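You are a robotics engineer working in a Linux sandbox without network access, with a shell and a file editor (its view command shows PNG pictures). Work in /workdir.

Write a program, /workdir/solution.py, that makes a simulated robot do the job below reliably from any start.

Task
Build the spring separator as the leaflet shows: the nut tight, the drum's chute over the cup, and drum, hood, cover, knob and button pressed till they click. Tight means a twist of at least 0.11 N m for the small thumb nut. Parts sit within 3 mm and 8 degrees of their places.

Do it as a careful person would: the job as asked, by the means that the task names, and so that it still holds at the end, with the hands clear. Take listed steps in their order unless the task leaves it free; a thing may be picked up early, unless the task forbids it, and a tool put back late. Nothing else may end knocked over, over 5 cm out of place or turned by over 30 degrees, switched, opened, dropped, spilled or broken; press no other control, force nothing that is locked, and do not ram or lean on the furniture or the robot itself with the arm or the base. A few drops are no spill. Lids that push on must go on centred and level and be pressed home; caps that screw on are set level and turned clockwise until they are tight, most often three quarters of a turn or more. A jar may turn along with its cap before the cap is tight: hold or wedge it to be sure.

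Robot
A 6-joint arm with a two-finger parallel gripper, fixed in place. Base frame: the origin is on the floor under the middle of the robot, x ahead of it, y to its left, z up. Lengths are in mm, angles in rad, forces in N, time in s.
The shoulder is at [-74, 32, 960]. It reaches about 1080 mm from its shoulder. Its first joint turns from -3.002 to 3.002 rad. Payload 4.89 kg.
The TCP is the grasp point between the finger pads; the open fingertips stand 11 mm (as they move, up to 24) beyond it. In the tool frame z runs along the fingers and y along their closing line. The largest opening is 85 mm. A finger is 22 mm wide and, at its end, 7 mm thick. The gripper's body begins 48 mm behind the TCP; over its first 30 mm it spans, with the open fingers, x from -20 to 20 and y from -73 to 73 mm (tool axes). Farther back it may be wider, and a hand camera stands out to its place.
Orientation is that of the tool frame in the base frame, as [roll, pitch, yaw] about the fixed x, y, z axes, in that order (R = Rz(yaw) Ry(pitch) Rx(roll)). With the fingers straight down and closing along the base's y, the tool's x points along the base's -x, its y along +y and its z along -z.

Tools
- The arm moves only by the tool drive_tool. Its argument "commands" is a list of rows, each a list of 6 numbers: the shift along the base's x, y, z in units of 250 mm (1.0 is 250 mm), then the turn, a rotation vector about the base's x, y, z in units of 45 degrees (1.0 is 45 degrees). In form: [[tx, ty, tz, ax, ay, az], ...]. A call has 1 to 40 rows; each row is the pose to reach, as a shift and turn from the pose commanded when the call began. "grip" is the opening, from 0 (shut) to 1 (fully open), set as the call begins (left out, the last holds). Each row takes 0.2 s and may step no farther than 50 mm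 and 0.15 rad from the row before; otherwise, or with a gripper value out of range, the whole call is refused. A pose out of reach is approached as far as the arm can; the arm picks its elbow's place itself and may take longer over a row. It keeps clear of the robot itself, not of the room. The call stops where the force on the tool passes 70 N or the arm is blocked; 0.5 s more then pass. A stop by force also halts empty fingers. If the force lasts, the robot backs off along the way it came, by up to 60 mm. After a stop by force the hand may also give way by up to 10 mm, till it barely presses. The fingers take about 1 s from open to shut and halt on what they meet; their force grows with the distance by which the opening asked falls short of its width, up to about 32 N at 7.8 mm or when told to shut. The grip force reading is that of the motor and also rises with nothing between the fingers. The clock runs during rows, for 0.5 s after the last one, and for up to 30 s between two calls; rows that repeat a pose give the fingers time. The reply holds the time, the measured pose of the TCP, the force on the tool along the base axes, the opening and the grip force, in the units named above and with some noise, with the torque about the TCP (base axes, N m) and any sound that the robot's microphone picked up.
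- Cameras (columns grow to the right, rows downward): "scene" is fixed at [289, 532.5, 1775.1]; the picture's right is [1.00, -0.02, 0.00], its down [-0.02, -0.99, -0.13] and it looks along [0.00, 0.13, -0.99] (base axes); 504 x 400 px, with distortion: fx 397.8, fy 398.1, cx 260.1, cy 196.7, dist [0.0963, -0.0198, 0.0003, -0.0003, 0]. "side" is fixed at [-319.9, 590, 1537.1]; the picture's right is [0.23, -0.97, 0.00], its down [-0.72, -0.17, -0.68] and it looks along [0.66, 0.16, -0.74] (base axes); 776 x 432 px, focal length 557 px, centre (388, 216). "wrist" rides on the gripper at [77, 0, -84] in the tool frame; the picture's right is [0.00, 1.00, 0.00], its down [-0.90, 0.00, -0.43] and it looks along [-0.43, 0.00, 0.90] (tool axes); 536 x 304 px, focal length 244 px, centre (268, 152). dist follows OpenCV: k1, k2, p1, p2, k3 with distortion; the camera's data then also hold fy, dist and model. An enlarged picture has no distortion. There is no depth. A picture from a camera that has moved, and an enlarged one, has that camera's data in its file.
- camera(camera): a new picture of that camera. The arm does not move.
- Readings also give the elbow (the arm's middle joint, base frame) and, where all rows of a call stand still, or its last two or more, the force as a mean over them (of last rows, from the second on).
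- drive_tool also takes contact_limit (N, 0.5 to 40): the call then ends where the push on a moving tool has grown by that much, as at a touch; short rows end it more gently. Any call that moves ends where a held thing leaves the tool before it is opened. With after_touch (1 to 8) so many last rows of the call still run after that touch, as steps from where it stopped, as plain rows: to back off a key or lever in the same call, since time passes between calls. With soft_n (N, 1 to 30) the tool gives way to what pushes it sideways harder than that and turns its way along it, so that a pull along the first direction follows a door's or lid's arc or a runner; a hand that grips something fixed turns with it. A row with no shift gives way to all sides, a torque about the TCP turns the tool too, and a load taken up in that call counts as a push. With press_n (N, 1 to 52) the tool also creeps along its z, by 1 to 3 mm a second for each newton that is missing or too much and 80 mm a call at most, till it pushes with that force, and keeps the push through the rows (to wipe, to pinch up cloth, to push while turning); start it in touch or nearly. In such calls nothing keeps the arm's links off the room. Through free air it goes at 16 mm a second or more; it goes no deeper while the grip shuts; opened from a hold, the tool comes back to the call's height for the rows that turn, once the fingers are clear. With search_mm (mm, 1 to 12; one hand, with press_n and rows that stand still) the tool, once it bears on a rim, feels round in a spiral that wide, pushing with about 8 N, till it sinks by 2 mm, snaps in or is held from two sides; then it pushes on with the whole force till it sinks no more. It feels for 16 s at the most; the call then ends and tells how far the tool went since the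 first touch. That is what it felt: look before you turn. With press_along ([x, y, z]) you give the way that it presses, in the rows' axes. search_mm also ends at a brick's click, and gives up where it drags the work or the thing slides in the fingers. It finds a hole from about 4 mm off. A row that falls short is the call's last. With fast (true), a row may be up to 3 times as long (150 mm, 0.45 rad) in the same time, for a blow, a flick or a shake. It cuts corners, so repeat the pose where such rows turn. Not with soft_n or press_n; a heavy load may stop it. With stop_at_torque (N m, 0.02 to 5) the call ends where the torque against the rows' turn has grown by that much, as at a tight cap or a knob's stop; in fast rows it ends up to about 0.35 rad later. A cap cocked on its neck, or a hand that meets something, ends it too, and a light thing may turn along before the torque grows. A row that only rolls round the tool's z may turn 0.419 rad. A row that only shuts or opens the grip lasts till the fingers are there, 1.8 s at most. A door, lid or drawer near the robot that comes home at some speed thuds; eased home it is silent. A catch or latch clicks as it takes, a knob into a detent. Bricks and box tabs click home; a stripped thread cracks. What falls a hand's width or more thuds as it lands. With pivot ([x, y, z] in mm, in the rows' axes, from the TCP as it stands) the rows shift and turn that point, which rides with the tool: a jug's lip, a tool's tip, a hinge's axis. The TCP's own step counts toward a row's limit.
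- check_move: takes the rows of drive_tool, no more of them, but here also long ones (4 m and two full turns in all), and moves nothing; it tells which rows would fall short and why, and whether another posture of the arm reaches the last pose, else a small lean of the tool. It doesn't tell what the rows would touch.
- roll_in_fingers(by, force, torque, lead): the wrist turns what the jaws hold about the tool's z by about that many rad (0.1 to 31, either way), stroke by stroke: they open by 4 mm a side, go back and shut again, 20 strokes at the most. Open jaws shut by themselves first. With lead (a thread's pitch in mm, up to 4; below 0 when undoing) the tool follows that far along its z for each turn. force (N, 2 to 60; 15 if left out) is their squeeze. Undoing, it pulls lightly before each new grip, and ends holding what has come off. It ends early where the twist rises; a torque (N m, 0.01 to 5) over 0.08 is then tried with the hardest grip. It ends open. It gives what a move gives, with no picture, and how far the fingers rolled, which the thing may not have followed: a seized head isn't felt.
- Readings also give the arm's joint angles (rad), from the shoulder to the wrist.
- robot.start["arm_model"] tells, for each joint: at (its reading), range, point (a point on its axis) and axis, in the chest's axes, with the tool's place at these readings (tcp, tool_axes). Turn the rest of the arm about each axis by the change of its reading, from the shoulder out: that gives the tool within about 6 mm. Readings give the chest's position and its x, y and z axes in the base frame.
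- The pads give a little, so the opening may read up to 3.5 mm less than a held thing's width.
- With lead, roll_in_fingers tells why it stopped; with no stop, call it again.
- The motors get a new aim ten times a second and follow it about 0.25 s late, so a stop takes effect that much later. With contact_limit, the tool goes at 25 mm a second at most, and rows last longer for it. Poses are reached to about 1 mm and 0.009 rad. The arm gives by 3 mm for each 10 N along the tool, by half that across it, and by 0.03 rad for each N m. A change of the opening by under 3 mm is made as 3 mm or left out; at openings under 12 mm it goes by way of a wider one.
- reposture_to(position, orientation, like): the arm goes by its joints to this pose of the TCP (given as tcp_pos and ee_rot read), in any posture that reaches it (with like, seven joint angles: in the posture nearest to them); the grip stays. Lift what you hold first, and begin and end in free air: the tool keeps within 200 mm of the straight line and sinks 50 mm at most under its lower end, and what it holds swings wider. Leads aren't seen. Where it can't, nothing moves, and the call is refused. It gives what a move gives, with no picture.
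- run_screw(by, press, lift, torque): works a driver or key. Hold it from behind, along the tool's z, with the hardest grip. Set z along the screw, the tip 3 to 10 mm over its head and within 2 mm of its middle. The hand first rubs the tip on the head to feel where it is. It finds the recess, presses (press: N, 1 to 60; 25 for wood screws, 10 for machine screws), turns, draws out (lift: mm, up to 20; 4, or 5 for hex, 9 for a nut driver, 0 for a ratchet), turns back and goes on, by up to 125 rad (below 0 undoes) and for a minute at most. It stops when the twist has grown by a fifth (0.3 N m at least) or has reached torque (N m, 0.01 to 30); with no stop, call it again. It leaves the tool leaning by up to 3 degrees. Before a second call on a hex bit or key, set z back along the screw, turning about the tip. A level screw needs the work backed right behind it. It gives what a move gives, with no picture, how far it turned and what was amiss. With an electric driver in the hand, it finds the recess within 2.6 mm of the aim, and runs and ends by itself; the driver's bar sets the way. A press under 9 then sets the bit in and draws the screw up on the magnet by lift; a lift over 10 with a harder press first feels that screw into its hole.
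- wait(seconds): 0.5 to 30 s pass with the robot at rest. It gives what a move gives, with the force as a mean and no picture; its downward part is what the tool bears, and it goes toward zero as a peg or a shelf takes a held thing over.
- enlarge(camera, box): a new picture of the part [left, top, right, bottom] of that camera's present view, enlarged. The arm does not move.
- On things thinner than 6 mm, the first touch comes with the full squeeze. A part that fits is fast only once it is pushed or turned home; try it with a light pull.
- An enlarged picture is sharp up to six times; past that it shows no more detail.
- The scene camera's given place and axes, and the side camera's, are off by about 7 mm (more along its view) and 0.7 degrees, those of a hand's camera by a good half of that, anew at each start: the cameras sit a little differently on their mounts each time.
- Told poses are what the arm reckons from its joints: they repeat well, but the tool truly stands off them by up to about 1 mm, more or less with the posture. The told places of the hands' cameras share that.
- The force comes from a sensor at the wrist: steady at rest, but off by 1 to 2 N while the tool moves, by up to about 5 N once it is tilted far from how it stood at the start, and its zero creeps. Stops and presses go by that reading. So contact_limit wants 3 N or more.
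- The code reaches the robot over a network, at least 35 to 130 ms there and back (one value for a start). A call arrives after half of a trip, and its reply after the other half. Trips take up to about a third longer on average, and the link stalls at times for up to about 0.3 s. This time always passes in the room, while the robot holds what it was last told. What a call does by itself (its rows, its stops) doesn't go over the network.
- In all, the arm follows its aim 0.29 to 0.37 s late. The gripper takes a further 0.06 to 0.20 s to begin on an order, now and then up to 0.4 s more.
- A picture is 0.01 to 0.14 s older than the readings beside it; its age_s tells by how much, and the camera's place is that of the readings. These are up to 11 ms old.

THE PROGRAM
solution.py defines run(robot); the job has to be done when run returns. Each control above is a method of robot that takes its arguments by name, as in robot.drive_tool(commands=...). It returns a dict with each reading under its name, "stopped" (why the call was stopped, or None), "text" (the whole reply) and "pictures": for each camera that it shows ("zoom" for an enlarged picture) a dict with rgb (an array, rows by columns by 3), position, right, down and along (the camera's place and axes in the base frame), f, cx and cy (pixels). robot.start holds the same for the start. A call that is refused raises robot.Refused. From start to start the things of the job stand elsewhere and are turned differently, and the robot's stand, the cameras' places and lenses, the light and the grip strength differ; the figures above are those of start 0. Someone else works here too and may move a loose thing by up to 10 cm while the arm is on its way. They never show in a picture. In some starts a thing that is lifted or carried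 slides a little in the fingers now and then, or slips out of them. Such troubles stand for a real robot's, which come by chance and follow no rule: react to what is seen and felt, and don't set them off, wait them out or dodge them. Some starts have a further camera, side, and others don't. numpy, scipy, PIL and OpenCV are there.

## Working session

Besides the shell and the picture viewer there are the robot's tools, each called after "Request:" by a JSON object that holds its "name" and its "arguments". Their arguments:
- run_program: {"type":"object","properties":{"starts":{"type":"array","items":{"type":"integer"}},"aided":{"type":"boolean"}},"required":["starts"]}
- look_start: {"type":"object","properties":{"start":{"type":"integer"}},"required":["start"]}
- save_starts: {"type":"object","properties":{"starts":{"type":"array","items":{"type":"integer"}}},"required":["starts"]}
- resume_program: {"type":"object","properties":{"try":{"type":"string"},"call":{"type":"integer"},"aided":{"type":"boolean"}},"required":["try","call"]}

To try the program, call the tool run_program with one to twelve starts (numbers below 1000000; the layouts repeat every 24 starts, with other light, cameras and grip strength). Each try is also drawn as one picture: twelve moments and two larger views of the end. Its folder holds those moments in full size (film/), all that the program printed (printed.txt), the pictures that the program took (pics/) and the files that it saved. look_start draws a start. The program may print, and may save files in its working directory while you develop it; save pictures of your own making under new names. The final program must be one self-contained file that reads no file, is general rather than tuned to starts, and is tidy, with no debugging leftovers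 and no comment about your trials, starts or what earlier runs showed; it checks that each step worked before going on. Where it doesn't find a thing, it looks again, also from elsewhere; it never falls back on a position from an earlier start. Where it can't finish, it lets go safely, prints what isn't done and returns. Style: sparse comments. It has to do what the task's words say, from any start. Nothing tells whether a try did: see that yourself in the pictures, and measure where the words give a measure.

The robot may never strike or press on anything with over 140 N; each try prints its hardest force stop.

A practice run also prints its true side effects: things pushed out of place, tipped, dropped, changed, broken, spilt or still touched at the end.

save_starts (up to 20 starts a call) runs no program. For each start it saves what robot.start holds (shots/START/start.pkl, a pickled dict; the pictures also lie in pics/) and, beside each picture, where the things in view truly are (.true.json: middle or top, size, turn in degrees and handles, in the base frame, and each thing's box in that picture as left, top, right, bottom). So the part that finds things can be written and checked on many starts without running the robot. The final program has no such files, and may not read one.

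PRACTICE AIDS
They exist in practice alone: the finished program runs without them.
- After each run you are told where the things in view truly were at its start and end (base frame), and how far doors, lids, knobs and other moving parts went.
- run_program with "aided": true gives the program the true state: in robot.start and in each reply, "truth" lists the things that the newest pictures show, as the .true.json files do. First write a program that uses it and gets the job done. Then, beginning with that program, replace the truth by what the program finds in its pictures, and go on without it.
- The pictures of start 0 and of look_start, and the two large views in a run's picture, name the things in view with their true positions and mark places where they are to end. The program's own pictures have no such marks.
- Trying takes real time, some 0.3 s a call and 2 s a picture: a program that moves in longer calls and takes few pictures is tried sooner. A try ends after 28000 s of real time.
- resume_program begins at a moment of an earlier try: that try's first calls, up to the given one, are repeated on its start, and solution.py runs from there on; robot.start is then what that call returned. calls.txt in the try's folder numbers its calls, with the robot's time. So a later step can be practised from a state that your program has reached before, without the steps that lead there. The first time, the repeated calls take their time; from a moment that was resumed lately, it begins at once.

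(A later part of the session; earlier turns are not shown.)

```bash
cd /workdir; ls -R runs/004_start0; cat runs/004_start0/printed.txt | head -50; cat runs/004_start0/calls.txt
```

```text
runs/004_start0:
calls.txt
film
film.png
pics
printed.txt
solution.py

runs/004_start0/film:
00_0s.png
01_0s.png
02_0s.png
03_5s.png
04_5s.png
05_5s.png
06_5s.png
07_5s.png
08_5s.png
09_6s.png
10_6s.png
11_6s.png

runs/004_start0/pics:
000_scene.json
000_scene.png
000_side.json
000_side.png
000_wrist.json
000_wrist.png
003_wrist.json
003_wrist.png
005_zoom.json
005_zoom.png
006_zoom.json
006_zoom.png
007_zoom.json
007_zoom.png
008_zoom.json
008_zoom.png
009_zoom.json
009_zoom.png
010_zoom.json
010_zoom.png
011_zoom.json
011_zoom.png
012_zoom.json
012_zoom.png
['Refused', 'start']
time: 3.3
tcp_pos: [249.8, 800.2, 1033.0]
ee_rot: [3.14, 0.002, -1.571]
contact_force: [-0.1, 0.0, 0.1]
moment: [-0.01, -0.01, -0.01]
gripper_width: 85.1
grip_force: 0.0
joint angles: [1.173, 0.855, 0.0, 0.623, 1.48, 1.569, -0.398]
elbow: [178.0, 299.1, 1239.1]
joints allow a turn about the tool's z of: [3.316, -2.618]
chest position: [0.0, -0.1, 960.2]
chest axes: [[1.0, 0.0, 0.0], [0.0, 1.0, 0.0], [0.0, 0.0, 1.0]] []
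time: 5.0
tcp_pos: [249.8, 820.3, 980.6]
ee_rot: [3.141, 0.436, -1.571]
contact_force: [0.0, 0.6, 1.2]
moment: [-0.12, -0.01, 0.02]
gripper_width: 85.1
grip_force: 0.1
joint angles: [1.131, 0.682, 0.0, 1.223, 2.304, 1.391, -0.403]
elbow: [168.0, 244.9, 1290.4]
joints allow a turn about the tool's z of: [3.316, -2.618]
chest position: [0.0, -0.1, 960.2]
chest axes: [[1.0, 0.0, 0.0], [0.0, 1.0, 0.0], [0.0, 0.0, 1.0]] []
dict_keys(['stopped', 'text', 'taken', 'pictures'])
2.17 times; it has an f, cx and cy of its own {'position': array([ 248.1,  715.2, 1024.6]), 'right': array([-1.e+00,  3.e-04, -5.e-04]), 'down': array([-1.000e-04,  6.354e-01,  7.721e-01]), 'along': array([ 6.000e-04,  7.721e-01, -6.354e-01]), 'f': 529.4, 'cx': 513.4, 'cy': 286.6, 'age_s': 0.121, 'rgb': (304, 536, 3)}
2.17 times; it has an f, cx and cy of its own {'position': array([ 248.1,  715.2, 1024.6]), 'right': array([-1.e+00,  3.e-04, -4.e-04]), 'down': array([-1.000e-04,  6.355e-01,  7.720e-01]), 'along': array([ 5.000e-04,  7.720e-01, -6.355e-01]), 'f': 529.4, 'cx': 513.4, 'cy': 4.3, 'age_s': 0.117, 'rgb': (304, 536, 3)}
2.17 times; it has an f, cx and cy of its own {'position': array([ 248.1,  715.2, 1024.6]), 'right': array([-1.e+00,  3.e-04, -4.e-04]), 'down': array([-1.000e-04,  6.356e-01,  7.720e-01]), 'along': array([ 5.000e-04,  7.720e-01, -6.356e-01]), 'f': 529.4, 'cx': 252.8, 'cy': 286.6, 'age_s': 0.127, 'rgb': (304, 536, 3)}
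2.17 times; it has an f, cx and cy of its own {'position': array([ 248.1,  715.2, 1024.5]), 'right': array([-1.e+00,  3.e-04, -4.e-04]), 'down': array([-1.000e-04,  6.356e-01,  7.719e-01]), 'along': array([ 5.000e-04,  7.719e-01, -6.356e-01]), 'f': 529.4, 'cx': 252.8, 'cy': 4.3, 'age_s': 0.127, 'rgb': (304, 536, 3)}
2.17 times; it has an f, cx and cy of its own {'position': array([ 248.1,  715.2, 1024.5]), 'right': array([-1.e+00,  3.e-04, -3.e-04]), 'down': array([-1.000e-04,  6.357e-01,  7.719e-01]), 'along': array([ 4.000e-04,  7.719e-01, -6.357e-01]), 'f': 529.4, 'cx': -7.8, 'cy': 286.6, 'age_s': 0.1, 'rgb': (304, 536, 3)}
2.17 times; it has an f, cx and cy of its own {'position': array([ 248.1,  715.2, 1024.5]), 'right': array([-1.e+00,  3.e-04, -3.e-04]), 'down': array([-1.000e-04,  6.357e-01,  7.718e-01]), 'along': array([ 4.000e-04,  7.718e-01, -6.357e-01]), 'f': 529.4, 'cx': -7.8, 'cy': 4.3, 'age_s': 0.12, 'rgb': (304, 536, 3)}
1.00 times; it has an f, cx and cy of its own {'position': array([ 248.1,  715.2, 1024.5]), 'right': array([-1.e+00,  3.e-04, -3.e-04]), 'down': array([-1.000e-04,  6.358e-01,  7.718e-01]), 'along': array([ 4.000e-04,  7.718e-01, -6.358e-01]), 'f': 243.8, 'cx': 268.0, 'cy': 152.0, 'age_s': 0.116, 'rgb': (304, 536, 3)}
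1 3.3 s drive_tool
2 5.0 s drive_tool
3 5.1 s camera
4 5.2 s enlarge
5 5.3 s enlarge
6 5.5 s enlarge
7 5.5 s enlarge
8 5.7 s enlarge
9 5.8 s enlarge
10 5.9 s enlarge
11 6.0 s enlarge
```

View /workdir/runs/004_start0/film.png

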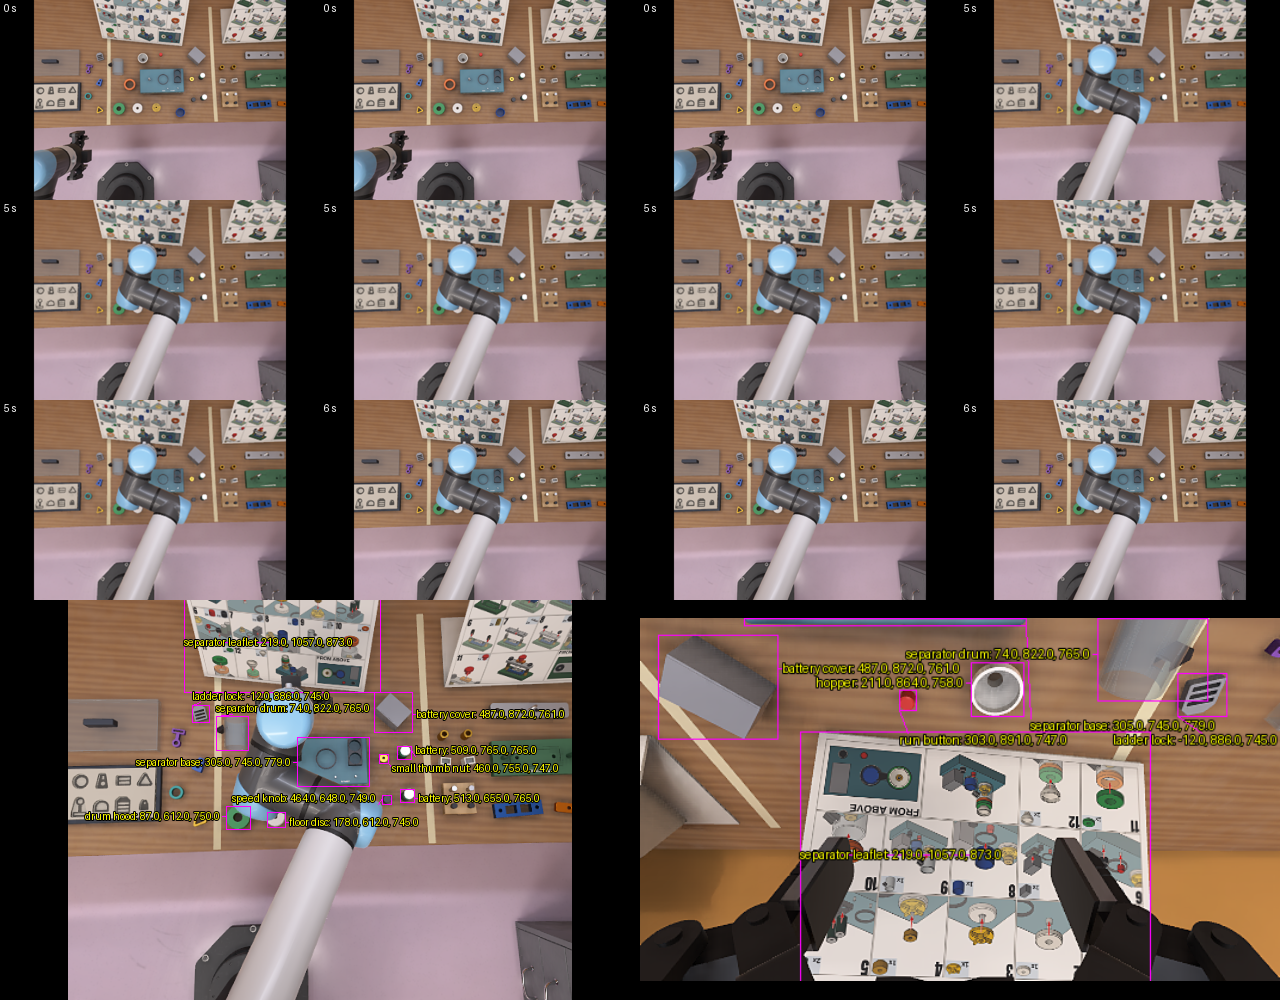

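```bash
cd /workdir; cat > solution.py <<'E'
import numpy as np, cv2, pickle
from scipy.spatial.transform import Rotation as Rot
def run(robot):
    st=robot.start
    def R(r): return Rot.from_euler('xyz',r['ee_rot']).as_matrix()
    cur=[np.array(st['tcp_pos']),R(st)]
    def go(p,Rm,**k):
        d=np.array(p)-cur[0]; rv=Rot.from_matrix(Rm@cur[1].T).as_rotvec()
        n=int(max(np.ceil(np.linalg.norm(d)/45),np.ceil(np.linalg.norm(rv)/.14),1))
        rows=[list(d*(i+1)/n/250)+list(rv*(i+1)/n/(np.pi/4)) for i in range(n)]
        r=robot.drive_tool(commands=rows+[rows[-1]],**k)
        cur[0]=np.array(p,float);cur[1]=Rm
        return r
    Rd=np.array([[0,-1,0],[-1,0,0],[0,0,-1.]])
    Rt=Rot.from_euler('zx',[0,45],degrees=True).as_matrix()@Rd
    Rt=Rot.from_euler('z',-7,degrees=True).as_matrix()@Rt
    go([250,800,1033],Rd)
    r=go([205,920,1060],Rt)
    r=robot.camera(camera='wrist')
    cv2.imwrite('all.png',r['pictures']['wrist']['rgb'][::-1,::-1,::-1])
    rows=[]
    for y in range(5):
      row=[]
      for x in range(3):
        r=robot.enlarge(camera='wrist',box=[67+x*134,y*38*1,67+x*134+134,y*38+76] if 0 else [67+x*134,y*57,67+x*134+134,y*57+76])
        row.append(r['pictures']['zoom']['rgb'][:228 if y<4 else 304])
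      rows.append(np.hstack(row))
    cv2.imwrite('leaf.png',np.vstack(rows)[::-1,::-1,::-1])
E
```

```text
(no output)
```

Request:
{"name": "run_program", "arguments": {"starts": [0]}}

```text
start 0: the program ran to its end; ended at 7 s after 18 calls; force stops 0; side effects: none; picture: runs/005_start0/film.png
truly, at the start (base frame, mm): separator base middle [305.0, 745.0, 779.0], turned 0.0 degrees; floor disc middle [178.0, 612.0, 745.0], turned -18.0 degrees; rotor middle [274.0, 613.0, 747.0], turned -82.0 degrees; catch cup middle [392.0, 584.0, 758.0], turned -103.0 degrees; baffle ring middle [140.0, 734.0, 749.0], turned -178.0 degrees; hopper middle [211.0, 864.0, 758.0], turned -46.0 degrees; battery middle [509.0, 765.0, 765.0], turned -135.0 degrees; battery middle [513.0, 655.0, 765.0], turned 78.0 degrees; small thumb nut middle [460.0, 755.0, 747.0], turned 171.0 degrees; separator drum middle [74.0, 822.0, 765.0], turned -179.0 degrees; drum hood middle [87.0, 612.0, 750.0], turned 87.0 degrees; battery cover middle [487.0, 872.0, 761.0], turned 46.0 degrees; speed knob middle [464.0, 648.0, 749.0], turned -137.0 degrees; run button middle [303.0, 891.0, 747.0], turned -19.0 degrees; triangle ring middle [-13.0, 612.0, 745.0], turned 20.0 degrees; round ring middle [-68.0, 680.0, 745.0], turned 0.0 degrees
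truly, at the end (base frame, mm): separator base middle [305.0, 745.0, 779.0], turned 0.0 degrees; floor disc middle [178.0, 612.0, 745.0], turned -18.0 degrees; rotor middle [274.0, 613.0, 747.0], turned -82.0 degrees; catch cup middle [392.0, 584.0, 758.0], turned -103.0 degrees; baffle ring middle [140.0, 734.0, 749.0], turned -178.0 degrees; hopper middle [211.0, 864.0, 758.0], turned -46.0 degrees; battery middle [509.0, 765.0, 765.0], turned -135.0 degrees; battery middle [513.0, 655.0, 765.0], turned 78.0 degrees; small thumb nut middle [460.0, 755.0, 747.0], turned 171.0 degrees; separator drum middle [74.0, 822.0, 765.0], turned -179.0 degrees; drum hood middle [87.0, 612.0, 750.0], turned 87.0 degrees; battery cover middle [487.0, 872.0, 761.0], turned 46.0 degrees; speed knob middle [464.0, 648.0, 749.0], turned -137.0 degrees; run button middle [303.0, 891.0, 747.0], turned -19.0 degrees; separator leaflet middle [219.0, 1057.0, 873.0], turned -7.0 degrees; ladder lock middle [-12.0, 886.0, 745.0], turned 15.0 degrees
```

View /workdir/runs/005_start0/leaf.png

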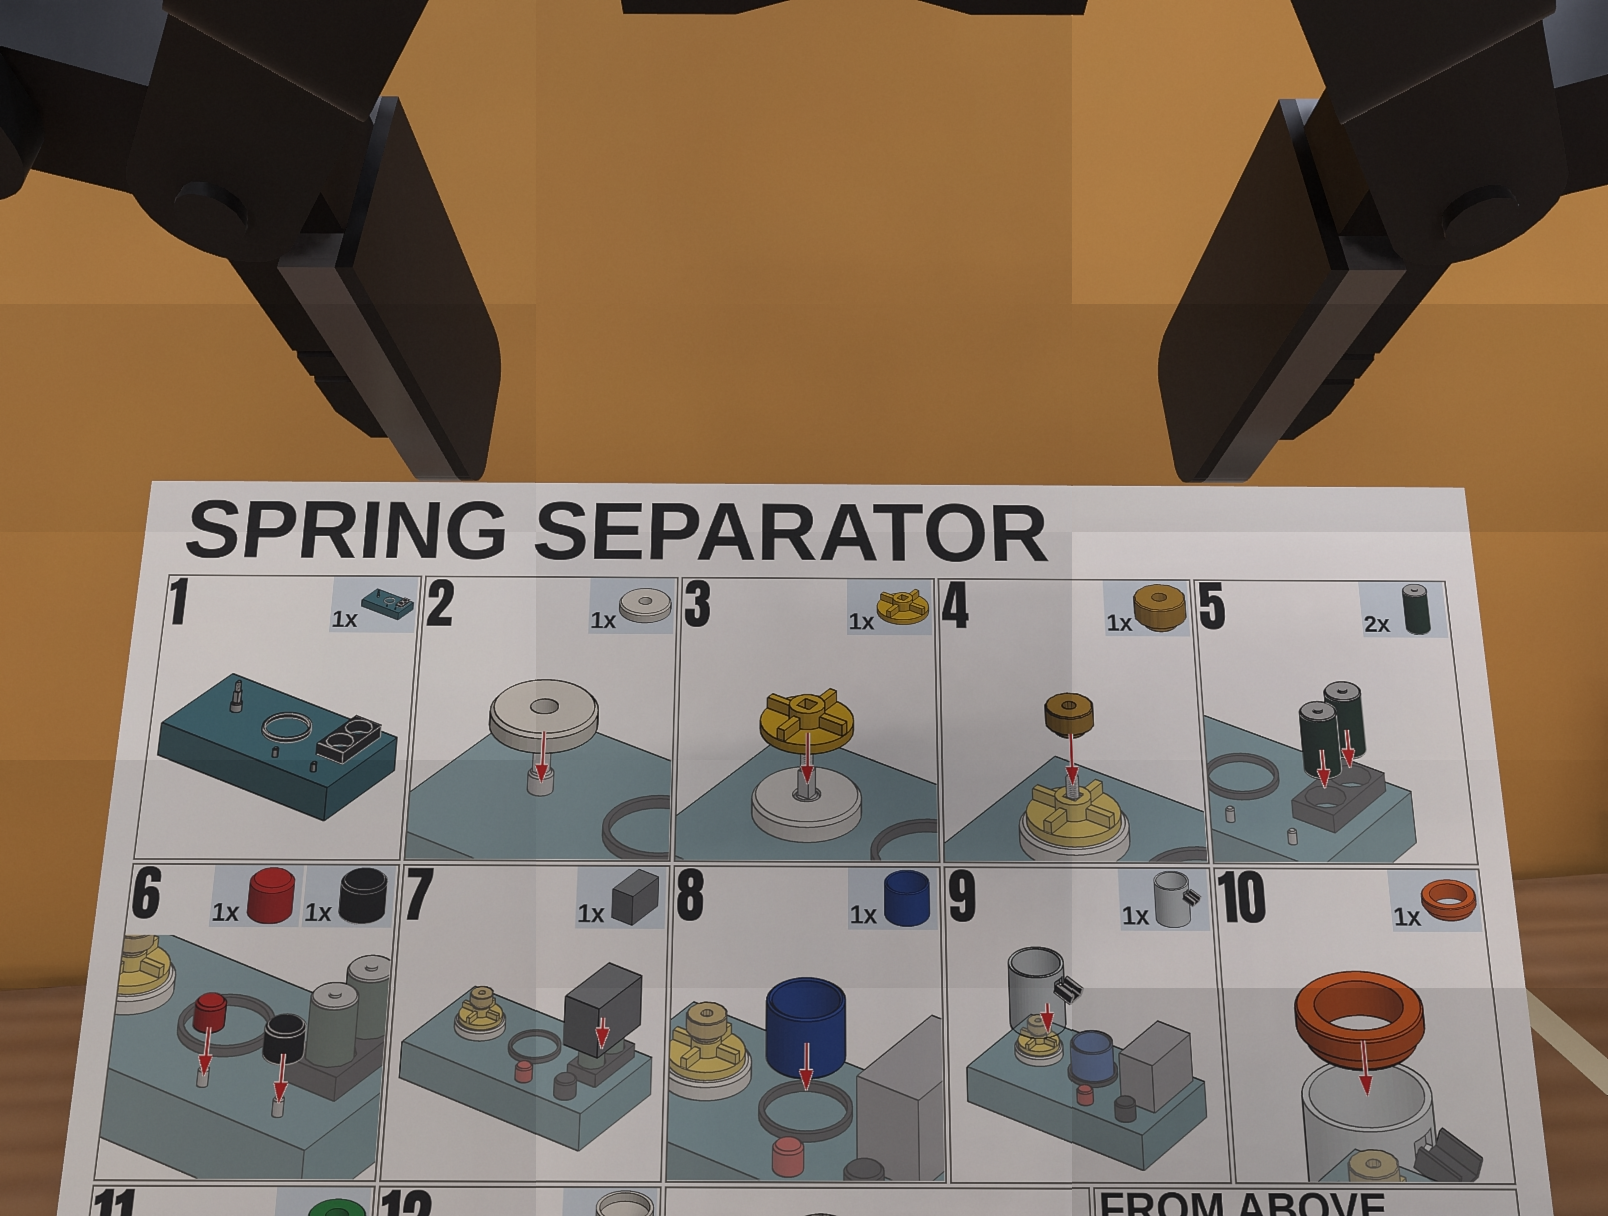

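```bash
cd /workdir; cat > solution.py <<'E'
import numpy as np, cv2, pickle
from scipy.spatial.transform import Rotation as Rot
def run(robot):
    st=robot.start
    def R(r): return Rot.from_euler('xyz',r['ee_rot']).as_matrix()
    cur=[np.array(st['tcp_pos']),R(st)]
    def go(p,Rm,**k):
        d=np.array(p)-cur[0]; rv=Rot.from_matrix(Rm@cur[1].T).as_rotvec()
        n=int(max(np.ceil(np.linalg.norm(d)/45),np.ceil(np.linalg.norm(rv)/.14),1))
        rows=[list(d*(i+1)/n/250)+list(rv*(i+1)/n/(np.pi/4)) for i in range(n)]
        r=robot.drive_tool(commands=rows+[rows[-1]],**k)
        cur[0]=np.array(p,float);cur[1]=Rm
        return r
    def zoomat(cam,P,size):
        d=np.array(P)-cam['position']; z=d@cam['along']
        u=cam['cx']+cam['f']*(d@cam['right'])/z; v=cam['cy']+cam['f']*(d@cam['down'])/z
        h=size/z*cam['f']/2
        r=robot.enlarge(camera='wrist',box=[max(0,u-h*1.76),max(0,v-h),min(536,u+h*1.76),min(304,v+h)])
        return r['pictures']['zoom']['rgb'][::-1,::-1,::-1]
    Rd=np.array([[0,-1,0],[-1,0,0],[0,0,-1.]])
    Rt=Rot.from_euler('zx',[0,40],degrees=True).as_matrix()@Rd
    Rt=Rot.from_euler('z',-7,degrees=True).as_matrix()@Rt
    go([250,800,1033],Rd)
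    r=go([205,880,900],Rt)
    r=robot.camera(camera='wrist')
    row=[]
    for x in range(3):
        col=[]
        for y in range(2):
            r=robot.enlarge(camera='wrist',box=[67+x*134,50+y*76,67+x*134+134,50+y*76+76])
            col.append(r['pictures']['zoom']['rgb'])
        row.append(np.vstack(col))
    cv2.imwrite('leaf.png',np.hstack(row)[::-1,::-1,::-1])
    go([250,800,950],Rd)
    T=[t for t in st['truth']] if isinstance(st['truth'],list) else st['truth']
    print(T)
    Rt=Rot.from_euler('x',30,degrees=True).as_matrix()@Rd
    ims=[]
    P={'spindle':([240,755,797],55),'holder':([380,760,785],70),'pins':([340,705,785],50),'disc':([178,612,745],50),'rotor':([274,613,747],45),'cup':([392,584,758],60),'ring':([140,734,749],60),'hopper':([211,864,758],60),'batt':([513,655,765],65),'nut':([460,755,747],35),'hood':([87,612,750],60),'knob':([464,648,749],35),'button':([303,891,747],35),'drum':([74,822,765],90),'cover':([487,872,761],90)}
    for k,(p,s) in P.items():
        p=np.array(p,float)
        al=Rt@np.array([-.43,0,.9]); 
        c=p-al*250
        tcp=c-Rt@np.array([77,0,-84])
        r=go(tcp,Rt)
        cam=robot.camera(camera='wrist')['pictures']['wrist']
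        ims.append(zoomat(cam,p,s))
    cv2.imwrite('parts.png',np.vstack([np.hstack(ims[i:i+3]) for i in range(0,15,3)]))
E
```

```text
(no output)
```

Request:
{"name": "run_program", "arguments": {"starts": [0], "aided": true}}

```text
start 0: the program ran to its end; ended at 43 s after 55 calls; force stops 0; side effects: none; picture: runs/006_start0/film.png
truly, at the start (base frame, mm): separator base middle [305.0, 745.0, 779.0], turned 0.0 degrees; floor disc middle [178.0, 612.0, 745.0], turned -18.0 degrees; rotor middle [274.0, 613.0, 747.0], turned -82.0 degrees; catch cup middle [392.0, 584.0, 758.0], turned -103.0 degrees; baffle ring middle [140.0, 734.0, 749.0], turned -178.0 degrees; hopper middle [211.0, 864.0, 758.0], turned -46.0 degrees; battery middle [509.0, 765.0, 765.0], turned -135.0 degrees; battery middle [513.0, 655.0, 765.0], turned 78.0 degrees; small thumb nut middle [460.0, 755.0, 747.0], turned 171.0 degrees; separator drum middle [74.0, 822.0, 765.0], turned -179.0 degrees; drum hood middle [87.0, 612.0, 750.0], turned 87.0 degrees; battery cover middle [487.0, 872.0, 761.0], turned 46.0 degrees; speed knob middle [464.0, 648.0, 749.0], turned -137.0 degrees; run button middle [303.0, 891.0, 747.0], turned -19.0 degrees; triangle ring middle [-13.0, 612.0, 745.0], turned 20.0 degrees; round ring middle [-68.0, 680.0, 745.0], turned 0.0 degrees
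truly, at the end (base frame, mm): separator base middle [305.0, 745.0, 779.0], turned 0.0 degrees; floor disc middle [178.0, 612.0, 745.0], turned -18.0 degrees; rotor middle [274.0, 613.0, 747.0], turned -82.0 degrees; catch cup middle [392.0, 584.0, 758.0], turned -103.0 degrees; baffle ring middle [140.0, 734.0, 749.0], turned -178.0 degrees; hopper middle [211.0, 864.0, 758.0], turned -46.0 degrees; battery middle [509.0, 765.0, 765.0], turned -135.0 degrees; battery middle [513.0, 655.0, 765.0], turned 78.0 degrees; small thumb nut middle [460.0, 755.0, 747.0], turned 171.0 degrees; separator drum middle [74.0, 822.0, 765.0], turned -179.0 degrees; drum hood middle [87.0, 612.0, 750.0], turned 87.0 degrees; battery cover middle [487.0, 872.0, 761.0], turned 46.0 degrees; speed knob middle [464.0, 648.0, 749.0], turned -137.0 degrees; run button middle [303.0, 891.0, 747.0], turned -19.0 degrees; stop collar middle [615.0, 810.0, 754.0], turned 0.0 degrees; lock nest middle [615.0, 740.0, 753.0], turned -7.0 degrees
[{'name': 'separator base', 'centre': [305.0, 745.0, 779.0], 'size': [220.0, 120.0, 78.0], 'yaw': 0.0, 'tilt': 0, 'foot_top_z': [740.0, 817.0]}, {'name': 'floor disc', 'centre': [178.0, 612.0, 745.0], 'size': [51.0, 51.0, 10.0], 'yaw': -18.0, 'tilt': 0, 'foot_top_z': [740.0, 750.0]}, {'name': 'rotor', 'centre': [274.0, 613.0, 747.0], 'size': [43.0, 43.0, 14.0], 'yaw': -82.0, 'tilt': 0, 'foot_top_z': [740.0, 754.0]}, {'name': 'catch cup', 'centre': [392.0, 584.0, 758.0], 'size': [44.0, 44.0, 36.0], 'yaw': -103.0, 'tilt': 0, 'foot_top_z': [740.0, 776.0]}, {'name': 'baffle ring', 'centre': [140.0, 734.0, 749.0], 'size': [59.0, 59.0, 18.0], 'yaw': -178.0, 'tilt': 0, 'foot_top_z': [740.0, 758.0]}, {'name': 'hopper', 'centre': [211.0, 864.0, 758.0], 'size': [50.0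, 50.0, 37.0], 'yaw': -46.0, 'tilt': 0, 'foot_top_z': [740.0, 777.0]}, {'name': 'battery', 'centre': [509.0, 765.0, 765.0], 'size': [26.0, 26.0, 50.0], 'yaw': -135.0, 'tilt': 0, 'foot_top_z': [740.0, 790.0]}, {'name': 'battery', 'centre': [513.0, 655.0, 765.0], 'size': [26.0, 26.0, 50.0], 'yaw': 78.0, 'tilt': 0, 'foot_top_z': [740.0, 790.0]}, {'name': 'small thumb nut', 'centre': [460.0, 755.0, 747.0], 'size': [23.0, 23.0, 14.0], 'yaw': 171.0, 'tilt': 0, 'foot_top_z': [740.0, 754.0]}, {'name': 'separator drum', 'centre': [74.0, 822.0, 765.0], 'size': [83.0, 60.0, 72.0], 'yaw': -179.0, 'tilt': 90, 'foot_top_z': [722.0, 809.0]}, {'name': 'drum hood', 'centre': [87.0, 612.0, 750.0], 'size': [59.0, 59.0, 20.0], 'yaw': 87.0, 'tilt': 0, 'foot_top_z': [740.0, 760.0]}, {'name': 'battery cover', 'centre': [487.0, 872.0, 761.0], 'size': [42.0, 74.0, 54.0], 'yaw': 46.0, 'tilt': 90, 'foot_top_z': [740.0, 782.0]}, {'name': 'speed knob', 'centre': [464.0, 648.0, 749.0], 'size': [22.0, 22.0, 18.0], 'yaw': -137.0, 'tilt': 0, 'foot_top_z': [740.0, 758.0]}, {'name': 'run button', 'centre': [303.0, 891.0, 747.0], 'size': [17.0, 17.0, 15.0], 'yaw': -19.0, 'tilt': 0, 'foot_top_z': [740.0, 755.0]}, {'name': 'triangle ring', 'centre': [-13.0, 612.0, 745.0], 'size': [34.0, 31.0, 10.0], 'yaw': 20.0, 'tilt': 0, 'foot_top_z': [740.0, 750.0]}, {'name': 'round ring', 'centre': [-68.0, 680.0, 745.0], 'size': [34.0, 34.0, 10.0], 'yaw': 0.0, 'tilt': 0, 'foot_top_z': [740.0, 750.0]}]
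```

View /workdir/runs/006_start0/leaf.png

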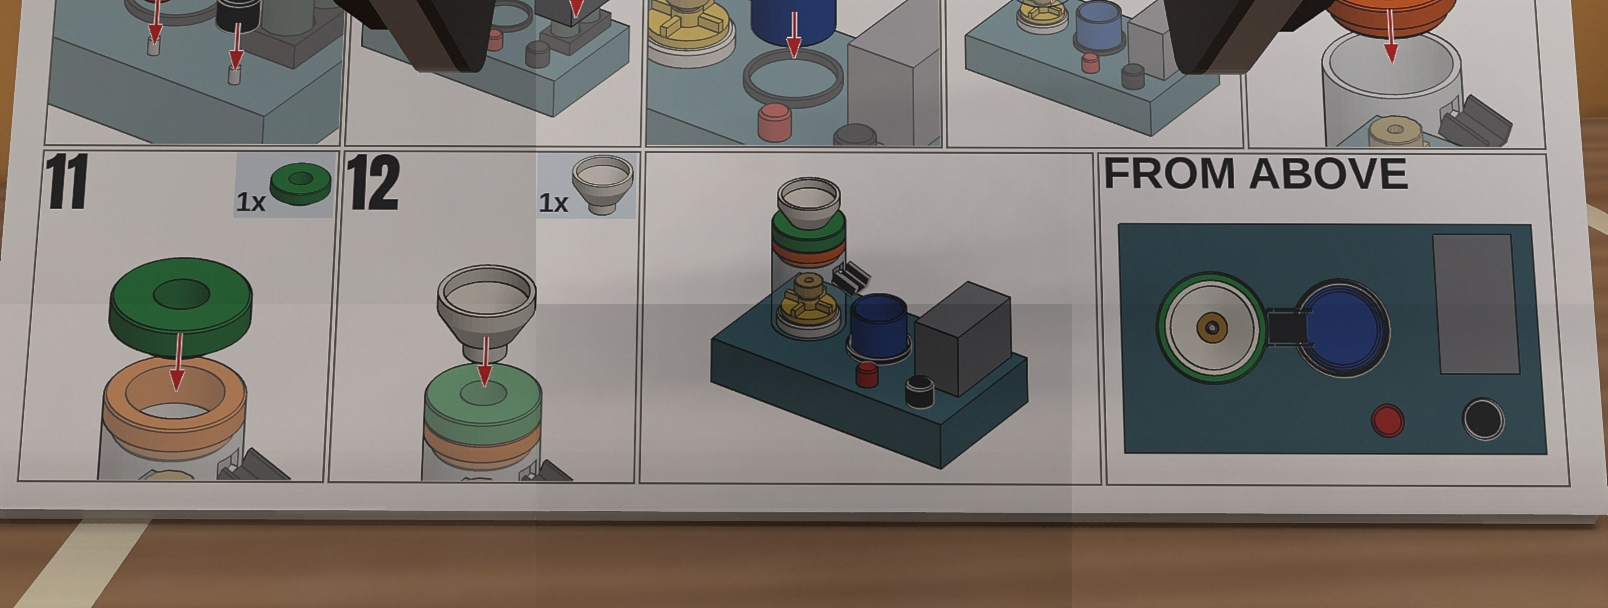

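View /workdir/runs/006_start0/parts.png

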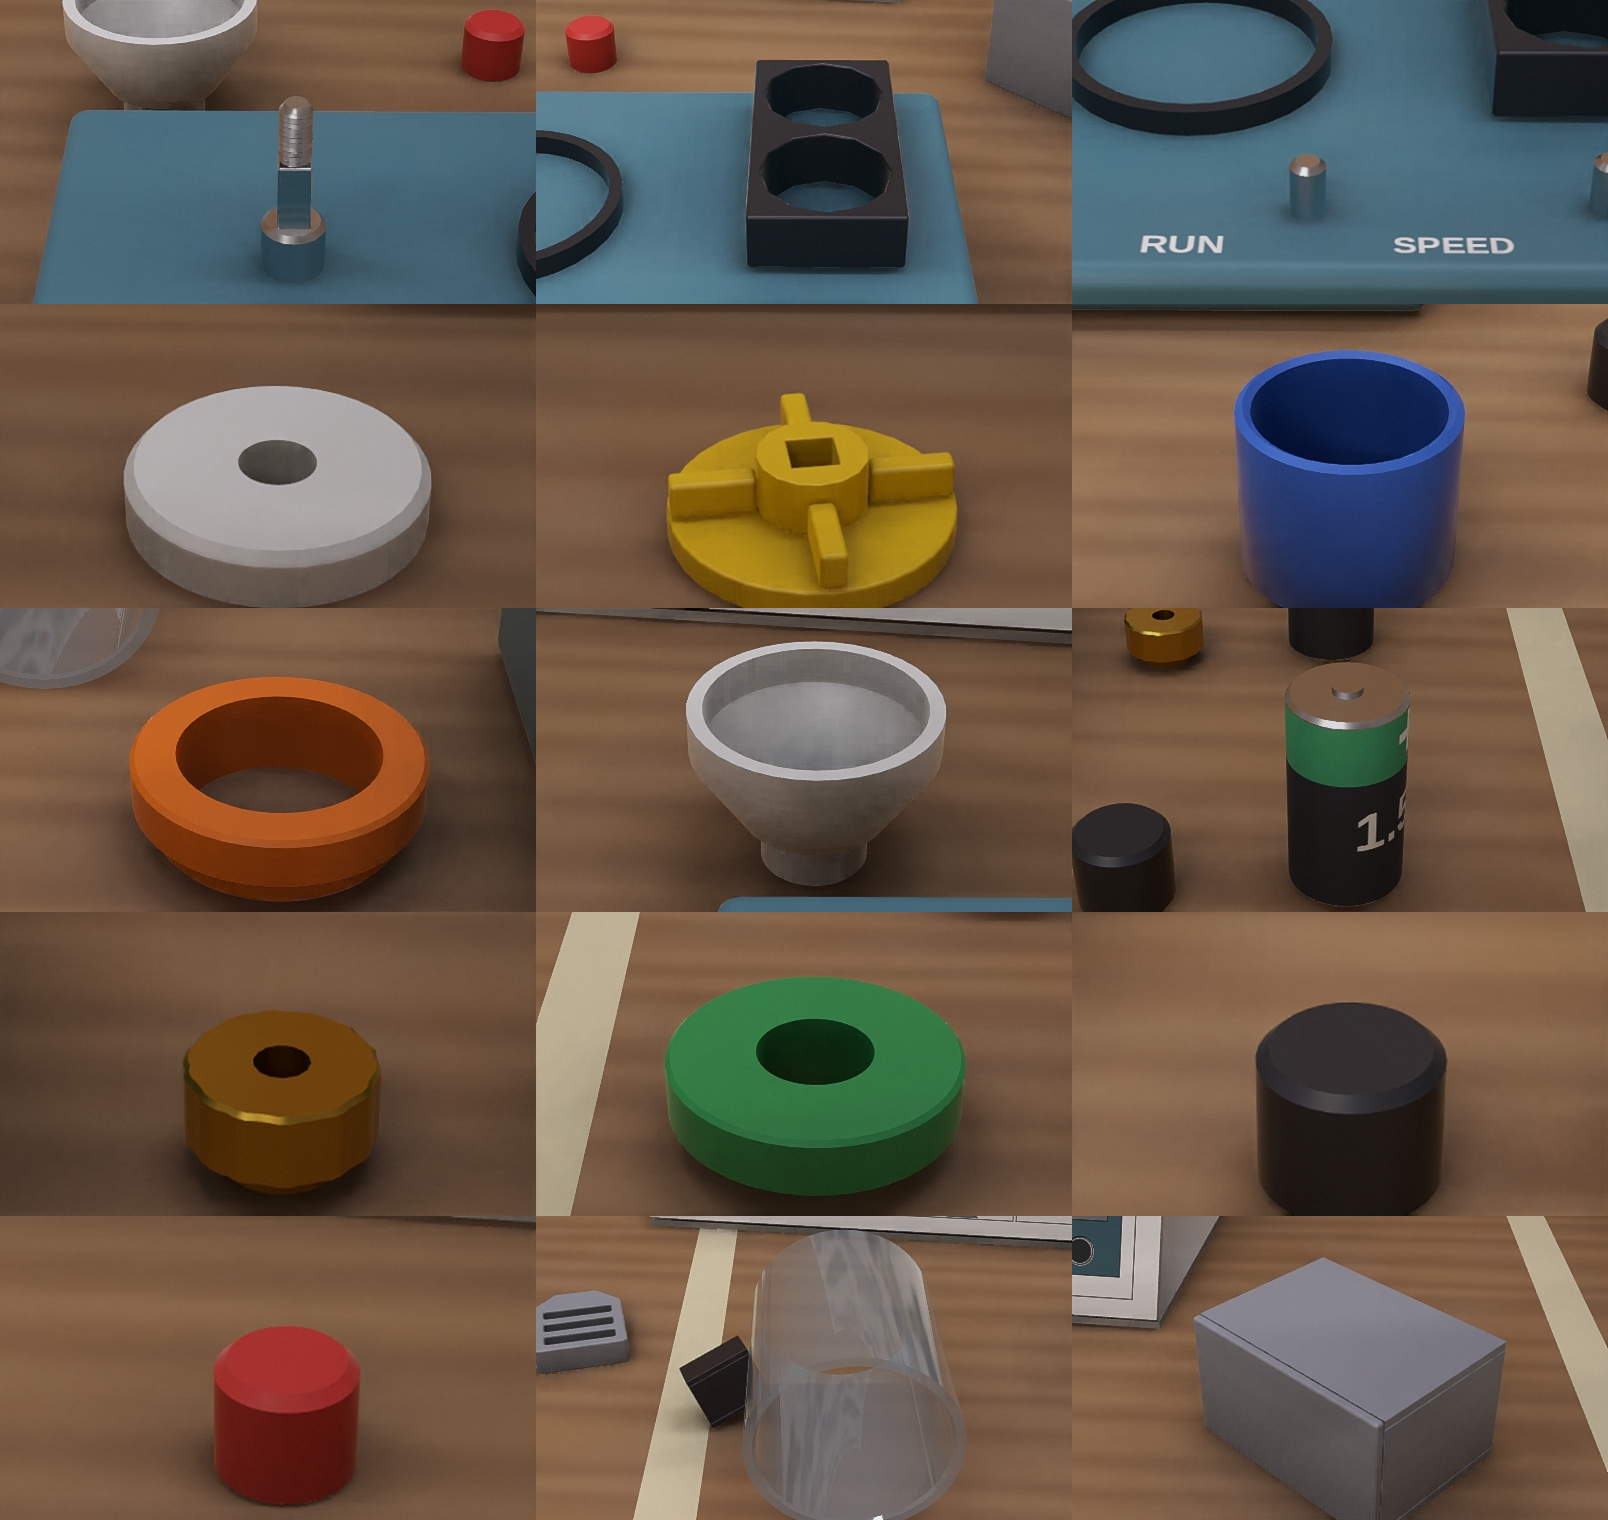

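```bash
cd /workdir; python3 -c "
import pickle,json,numpy as np
from scipy.spatial.transform import Rotation as Rot
np.set_printoptions(precision=3,suppress=True,linewidth=200)
for s in range(8):
    st=pickle.load(open(f'shots/{s}/start.pkl','rb'))
    R=Rot.from_euler('xyz',st['ee_rot']).as_matrix(); c=st['pictures']['wrist']
    print(s,R.T@(c['position']-st['tcp_pos']),R.T@c['right'],R.T@c['along'],c['f'],c.get('dist'))
for s in range(24):
    t=json.load(open(f'shots/{s}/pics/000_scene.true.json'))['things']
    b=[x for x in t if x['name']=='separator base'][0]
    a=np.radians(b['yaw']);M=np.array([[np.cos(a),np.sin(a)],[-np.sin(a),np.cos(a)]])
    o=[]
    for x in t:
        if x['name'] in('separator drum','battery cover'): o.append((x['centre'],x['yaw'],x['tilt']))
    print(s,b['centre'][:2],b['yaw'],o, 'maxr',max(round(float(np.hypot(*x['centre'][:2]))) for x in t[:14]),'minr',min(round(float(np.hypot(*x['centre'][:2]))) for x in t[:14]))
import cv2,scipy;print(cv2.__version__,scipy.__version__,np.__version__)
"; pip list 2>/dev/null | head -30
cat > solution.py <<'E'
import numpy as np, cv2, pickle
from scipy.spatial.transform import Rotation as Rot
def run(robot):
    st=robot.start
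    def R(r): return Rot.from_euler('xyz',r['ee_rot']).as_matrix()
    cur=[np.array(st['tcp_pos']),R(st),st]
    D=[]
    def go(p,Rm,**k):
        d=np.array(p)-cur[0]; rv=Rot.from_matrix(Rm@cur[1].T).as_rotvec()
        n=int(max(np.ceil(np.linalg.norm(d)/45),np.ceil(np.linalg.norm(rv)/.14),1))
        rows=[list(d*(i+1)/n/250)+list(rv*(i+1)/n/(np.pi/4)) for i in range(n)]
        r=robot.drive_tool(commands=rows+[rows[-1]]*3,**k)
        cur[0]=np.array(p,float);cur[1]=Rm;cur[2]=r
        return r
    def snap(tag,box=None):
        r=robot.camera(camera='wrist') if box is None else robot.enlarge(camera='wrist',box=box)
        c=list(r['pictures'].values())[0]
        D.append(dict(tag=tag,cam=c,tcp=cur[2]['tcp_pos'],rot=cur[2]['ee_rot'],cmd=(cur[0].copy(),cur[1].copy()),j=cur[2]['joint angles'],w=cur[2]['gripper_width'],taken=r.get('taken')))
        return c
    def zoomat(tag,cam,P,size):
        d=np.array(P)-cam['position']; z=d@cam['along']
        u=cam['cx']+cam['f']*(d@cam['right'])/z; v=cam['cy']+cam['f']*(d@cam['down'])/z
        h=size/z*cam['f']/2
        return snap(tag,[max(0,u-h*1.76),max(0,v-h),min(536,u+h*1.76),min(304,v+h)])
    Rd=np.array([[0,-1,0],[-1,0,0],[0,0,-1.]])
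    B=np.array([305,745,780.])
    for yaw,tilt,dist in [(0,0,250),(60,0,250),(120,0,250),(60,25,230),(0,-25,250),(0,35,220),(-60,0,250),(-120,0,250),(-180,0,250),(-90,30,220),(-90,-25,230)]:
        Rt=Rot.from_euler('xz',[tilt,yaw],degrees=True).as_matrix()@Rd
        c=B-Rt@np.array([-.33,0,.94])*dist
        r=go(c-Rt@np.array([77,0,-84]),Rt)
        print(yaw,tilt,r['stopped'],r['tcp_pos'],cur[0].round(1),r['joint angles'])
        cam=snap('full')
        zoomat('base',cam,B,150)
        zoomat('spindle',cam,[243,750,795],60)
        zoomat('holder',cam,[382,750,790],110)
    r=go([305,745,950],Rd)
    for g in (1,.7,.4,.2,0):
        r=go([305,745,950],Rd,grip=g); r=go([305,745,950],Rd)
        print(g,r['gripper_width'],r['grip_force'])
        snap('fing',[100,114,436,304])
    pickle.dump(D,open('D.pkl','wb'))
E
```

```text
0 [ 78.601   0.64  -84.501] [ 0.001  1.    -0.   ] [-0.431  0.001  0.902] 243.8 None
1 [ 77.732   0.072 -84.656] [-0.     1.    -0.001] [-0.431  0.001  0.902] 243.8 None
2 [ 78.33    0.581 -84.857] [-0.001  1.     0.   ] [-0.428 -0.001  0.904] 243.8 None
3 [ 77.529   1.459 -84.653] [-0.     1.    -0.001] [-0.429  0.     0.903] 243.8 None
4 [ 78.3     0.033 -84.8  ] [-0.001  1.    -0.002] [-0.431  0.001  0.902] 243.8 None
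5 [ 75.6     0.005 -84.6  ] [ 0.001  1.    -0.   ] [-0.429  0.001  0.903] 243.8 None
6 [ 75.901  -1.535 -84.501] [-0.001  1.     0.002] [-0.431 -0.002  0.902] 243.8 None
7 [ 77.814   0.859 -84.577] [-0.001  1.     0.   ] [-0.43  -0.001  0.903] 243.8 None
0 [305.0, 745.0] 0.0 [([74.0, 822.0, 765.0], -179.0, 90), ([487.0, 872.0, 761.0], 46.0, 90)] maxr 999 minr 618
1 [328.0, 806.0] -8.0 [([129.0, 889.0, 765.0], 13.0, 90), ([356.0, 935.0, 761.0], -83.0, 90)] maxr 1019 minr 639
2 [550.0, 513.0] -46.0 [([469.0, 714.0, 765.0], 110.0, 90), ([703.0, 385.0, 761.0], -76.0, 90)] maxr 912 minr 583
3 [205.0, 745.0] 0.0 [([-5.0, 795.0, 765.0], -157.0, 90), ([396.0, 808.0, 761.0], -78.0, 90)] maxr 900 minr 598
4 [205.0, 745.0] 0.0 [([291.0, 863.0, 765.0], -19.0, 90), ([403.0, 878.0, 761.0], -121.0, 90)] maxr 966 minr 595
5 [484.0, 468.0] -37.0 [([458.0, 715.0, 765.0], 49.0, 90), ([815.0, 396.0, 761.0], 30.0, 90)] maxr 906 minr 527
6 [611.0, 443.0] -47.0 [([533.0, 657.0, 765.0], 138.0, 90), ([789.0, 375.0, 761.0], -12.0, 90)] maxr 907 minr 575
7 [324.0, 860.0] -91.0 [([73.0, 900.0, 765.0], 139.0, 90), ([514.0, 878.0, 761.0], 114.0, 90)] maxr 1017 minr 640
8 [198.0, 689.0] -3.0 [([9.0, 825.0, 776.0], -47.0, 0), ([347.0, 827.0, 761.0], 108.0, 90)] maxr 897 minr 536
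9 [130.0, 673.0] -6.0 [([236.0, 811.0, 765.0], -106.0, 90), ([369.0, 931.0, 761.0], 115.0, 90)] maxr 1001 minr 559
10 [260.0, 761.0] -5.0 [([78.0, 800.0, 765.0], -18.0, 90), ([467.0, 724.0, 761.0], -168.0, 90)] maxr 950 minr 591
11 [331.0, 710.0] 2.0 [([101.0, 800.0, 765.0], -103.0, 90), ([511.0, 671.0, 761.0], -88.0, 90)] maxr 1000 minr 568
12 [672.0, 453.0] -45.0 [([661.0, 725.0, 765.0], 51.0, 90), ([868.0, 449.0, 761.0], 20.0, 90)] maxr 981 minr 609
13 [268.0, 716.0] -7.0 [([62.0, 801.0, 765.0], 44.0, 90), ([529.0, 882.0, 761.0], -111.0, 90)] maxr 1028 minr 579
14 [305.0, 695.0] 0.0 [([77.0, 899.0, 765.0], 4.0, 90), ([346.0, 525.0, 761.0], -73.0, 90)] maxr 905 minr 540
15 [746.0, 3.0] -101.0 [([900.0, 157.0, 765.0], -7.0, 90), ([779.0, -234.0, 761.0], 0.0, 90)] maxr 926 minr 598
16 [528.0, -470.0] -134.0 [([719.0, -354.0, 765.0], 48.0, 90), ([579.0, -600.0, 761.0], 145.0, 90)] maxr 899 minr 516
17 [629.0, 342.0] -50.0 [([527.0, 571.0, 776.0], -80.0, 0), ([781.0, 376.0, 761.0], -154.0, 90)] maxr 867 minr 513
18 [389.0, 594.0] -45.0 [([268.0, 795.0, 765.0], 45.0, 90), ([477.0, 344.0, 761.0], -58.0, 90)] maxr 910 minr 544
19 [305.0, 695.0] 0.0 [([80.0, 771.0, 765.0], -4.0, 90), ([482.0, 776.0, 761.0], 19.0, 90)] maxr 914 minr 556
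20 [305.0, 745.0] 0.0 [([82.0, 812.0, 765.0], -172.0, 90), ([496.0, 798.0, 761.0], -13.0, 90)] maxr 1024 minr 640
21 [205.0, 795.0] 0.0 [([-28.0, 862.0, 765.0], -178.0, 90), ([404.0, 912.0, 761.0], 177.0, 90)] maxr 997 minr 657
22 [648.0, 395.0] -57.0 [([583.0, 680.0, 765.0], -137.0, 90), ([767.0, 475.0, 761.0], -174.0, 90)] maxr 935 minr 584
23 [255.0, 745.0] 0.0 [([44.0, 880.0, 765.0], 140.0, 90), ([424.0, 868.0, 761.0], 89.0, 90)] maxr 966 minr 583
4.12.0 1.16.1 2.3.5
```

Request:
{"name": "run_program", "arguments": {"starts": [0]}}

```text
start 0: the program ran to its end; ended at 60 s after 71 calls; force stops 0; side effects: none; picture: runs/007_start0/film.png
truly, at the start (base frame, mm): separator base middle [305.0, 745.0, 779.0], turned 0.0 degrees; floor disc middle [178.0, 612.0, 745.0], turned -18.0 degrees; rotor middle [274.0, 613.0, 747.0], turned -82.0 degrees; catch cup middle [392.0, 584.0, 758.0], turned -103.0 degrees; baffle ring middle [140.0, 734.0, 749.0], turned -178.0 degrees; hopper middle [211.0, 864.0, 758.0], turned -46.0 degrees; battery middle [509.0, 765.0, 765.0], turned -135.0 degrees; battery middle [513.0, 655.0, 765.0], turned 78.0 degrees; small thumb nut middle [460.0, 755.0, 747.0], turned 171.0 degrees; separator drum middle [74.0, 822.0, 765.0], turned -179.0 degrees; drum hood middle [87.0, 612.0, 750.0], turned 87.0 degrees; battery cover middle [487.0, 872.0, 761.0], turned 46.0 degrees; speed knob middle [464.0, 648.0, 749.0], turned -137.0 degrees; run button middle [303.0, 891.0, 747.0], turned -19.0 degrees; triangle ring middle [-13.0, 612.0, 745.0], turned 20.0 degrees; round ring middle [-68.0, 680.0, 745.0], turned 0.0 degrees
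truly, at the end (base frame, mm): separator base middle [305.0, 745.0, 779.0], turned 0.0 degrees; floor disc middle [178.0, 612.0, 745.0], turned -18.0 degrees; rotor middle [274.0, 613.0, 747.0], turned -82.0 degrees; catch cup middle [392.0, 584.0, 758.0], turned -103.0 degrees; baffle ring middle [140.0, 734.0, 749.0], turned -178.0 degrees; hopper middle [211.0, 864.0, 758.0], turned -46.0 degrees; battery middle [509.0, 765.0, 765.0], turned -135.0 degrees; battery middle [513.0, 655.0, 765.0], turned 78.0 degrees; small thumb nut middle [460.0, 755.0, 747.0], turned 171.0 degrees; separator drum middle [74.0, 822.0, 765.0], turned -179.0 degrees; drum hood middle [87.0, 612.0, 750.0], turned 87.0 degrees; battery cover middle [487.0, 872.0, 761.0], turned 46.0 degrees; speed knob middle [464.0, 648.0, 749.0], turned -137.0 degrees; run button middle [303.0, 891.0, 747.0], turned -19.0 degrees; separator leaflet middle [219.0, 1057.0, 873.0], turned -7.0 degrees; lock nest middle [615.0, 740.0, 753.0], turned -7.0 degrees
0 0 None [304.8, 739.5, 930.6] [305.  739.5 931. ] [1.079, 0.745, 0.0, 1.084, 1.831, 1.574, -0.49]
60 0 None [309.5, 742.8, 931.5] [309.8 742.2 931. ] [1.073, 0.757, 0.0, 1.059, 1.815, 1.569, -1.543]
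120 0 None [310.0, 748.1, 930.6] [309.8 747.8 931. ] [1.077, 0.773, 0.0, 1.031, 1.801, 1.569, -2.587]
60 25 None [352.7, 717.5, 900.4] [352.5 717.6 900.3] [0.876, 0.756, 0.0, 1.185, 1.857, 1.14, -1.763]
0 -25 None [313.4, 787.8, 915.5] [305.  803.8 919.2] [1.131, 1.262, 0.0, 0.093, 1.086, 1.684, -0.618]
0 35 None [313.1, 661.7, 879.3] [305.  678.2 883.1] [0.85, 0.576, 0.0, 1.944, 3.128, 1.087, -0.766]
-60 0 None [308.4, 726.4, 927.3] [300.2 742.2 931. ] [1.087, 0.665, 0.0, 1.271, 2.063, 1.637, 0.365]
-120 0 None [308.6, 731.3, 927.7] [300.2 747.8 931. ] [1.115, 0.742, 0.0, 1.105, 1.854, 1.716, 1.44]
-180 0 None [313.5, 734.0, 927.8] [305.  750.5 931. ] [1.091, 0.822, 0.0, 0.929, 1.632, 1.651, 2.468]
-90 30 None [255.6, 728.7, 885.3] [247.4 745.  888.5] [1.323, 0.75, 0.0, 1.403, 2.356, 2.211, 1.054]
-90 -25 None [370.4, 728.5, 895.6] [361.9 745.  899.3] [0.925, 0.88, 0.0, 0.916, 1.625, 1.332, 0.709]
1 85.1 0.1
0.7 59.2 0.0
0.4 34.4 0.0
0.2 17.3 0.1
0 0.0 23.9
```

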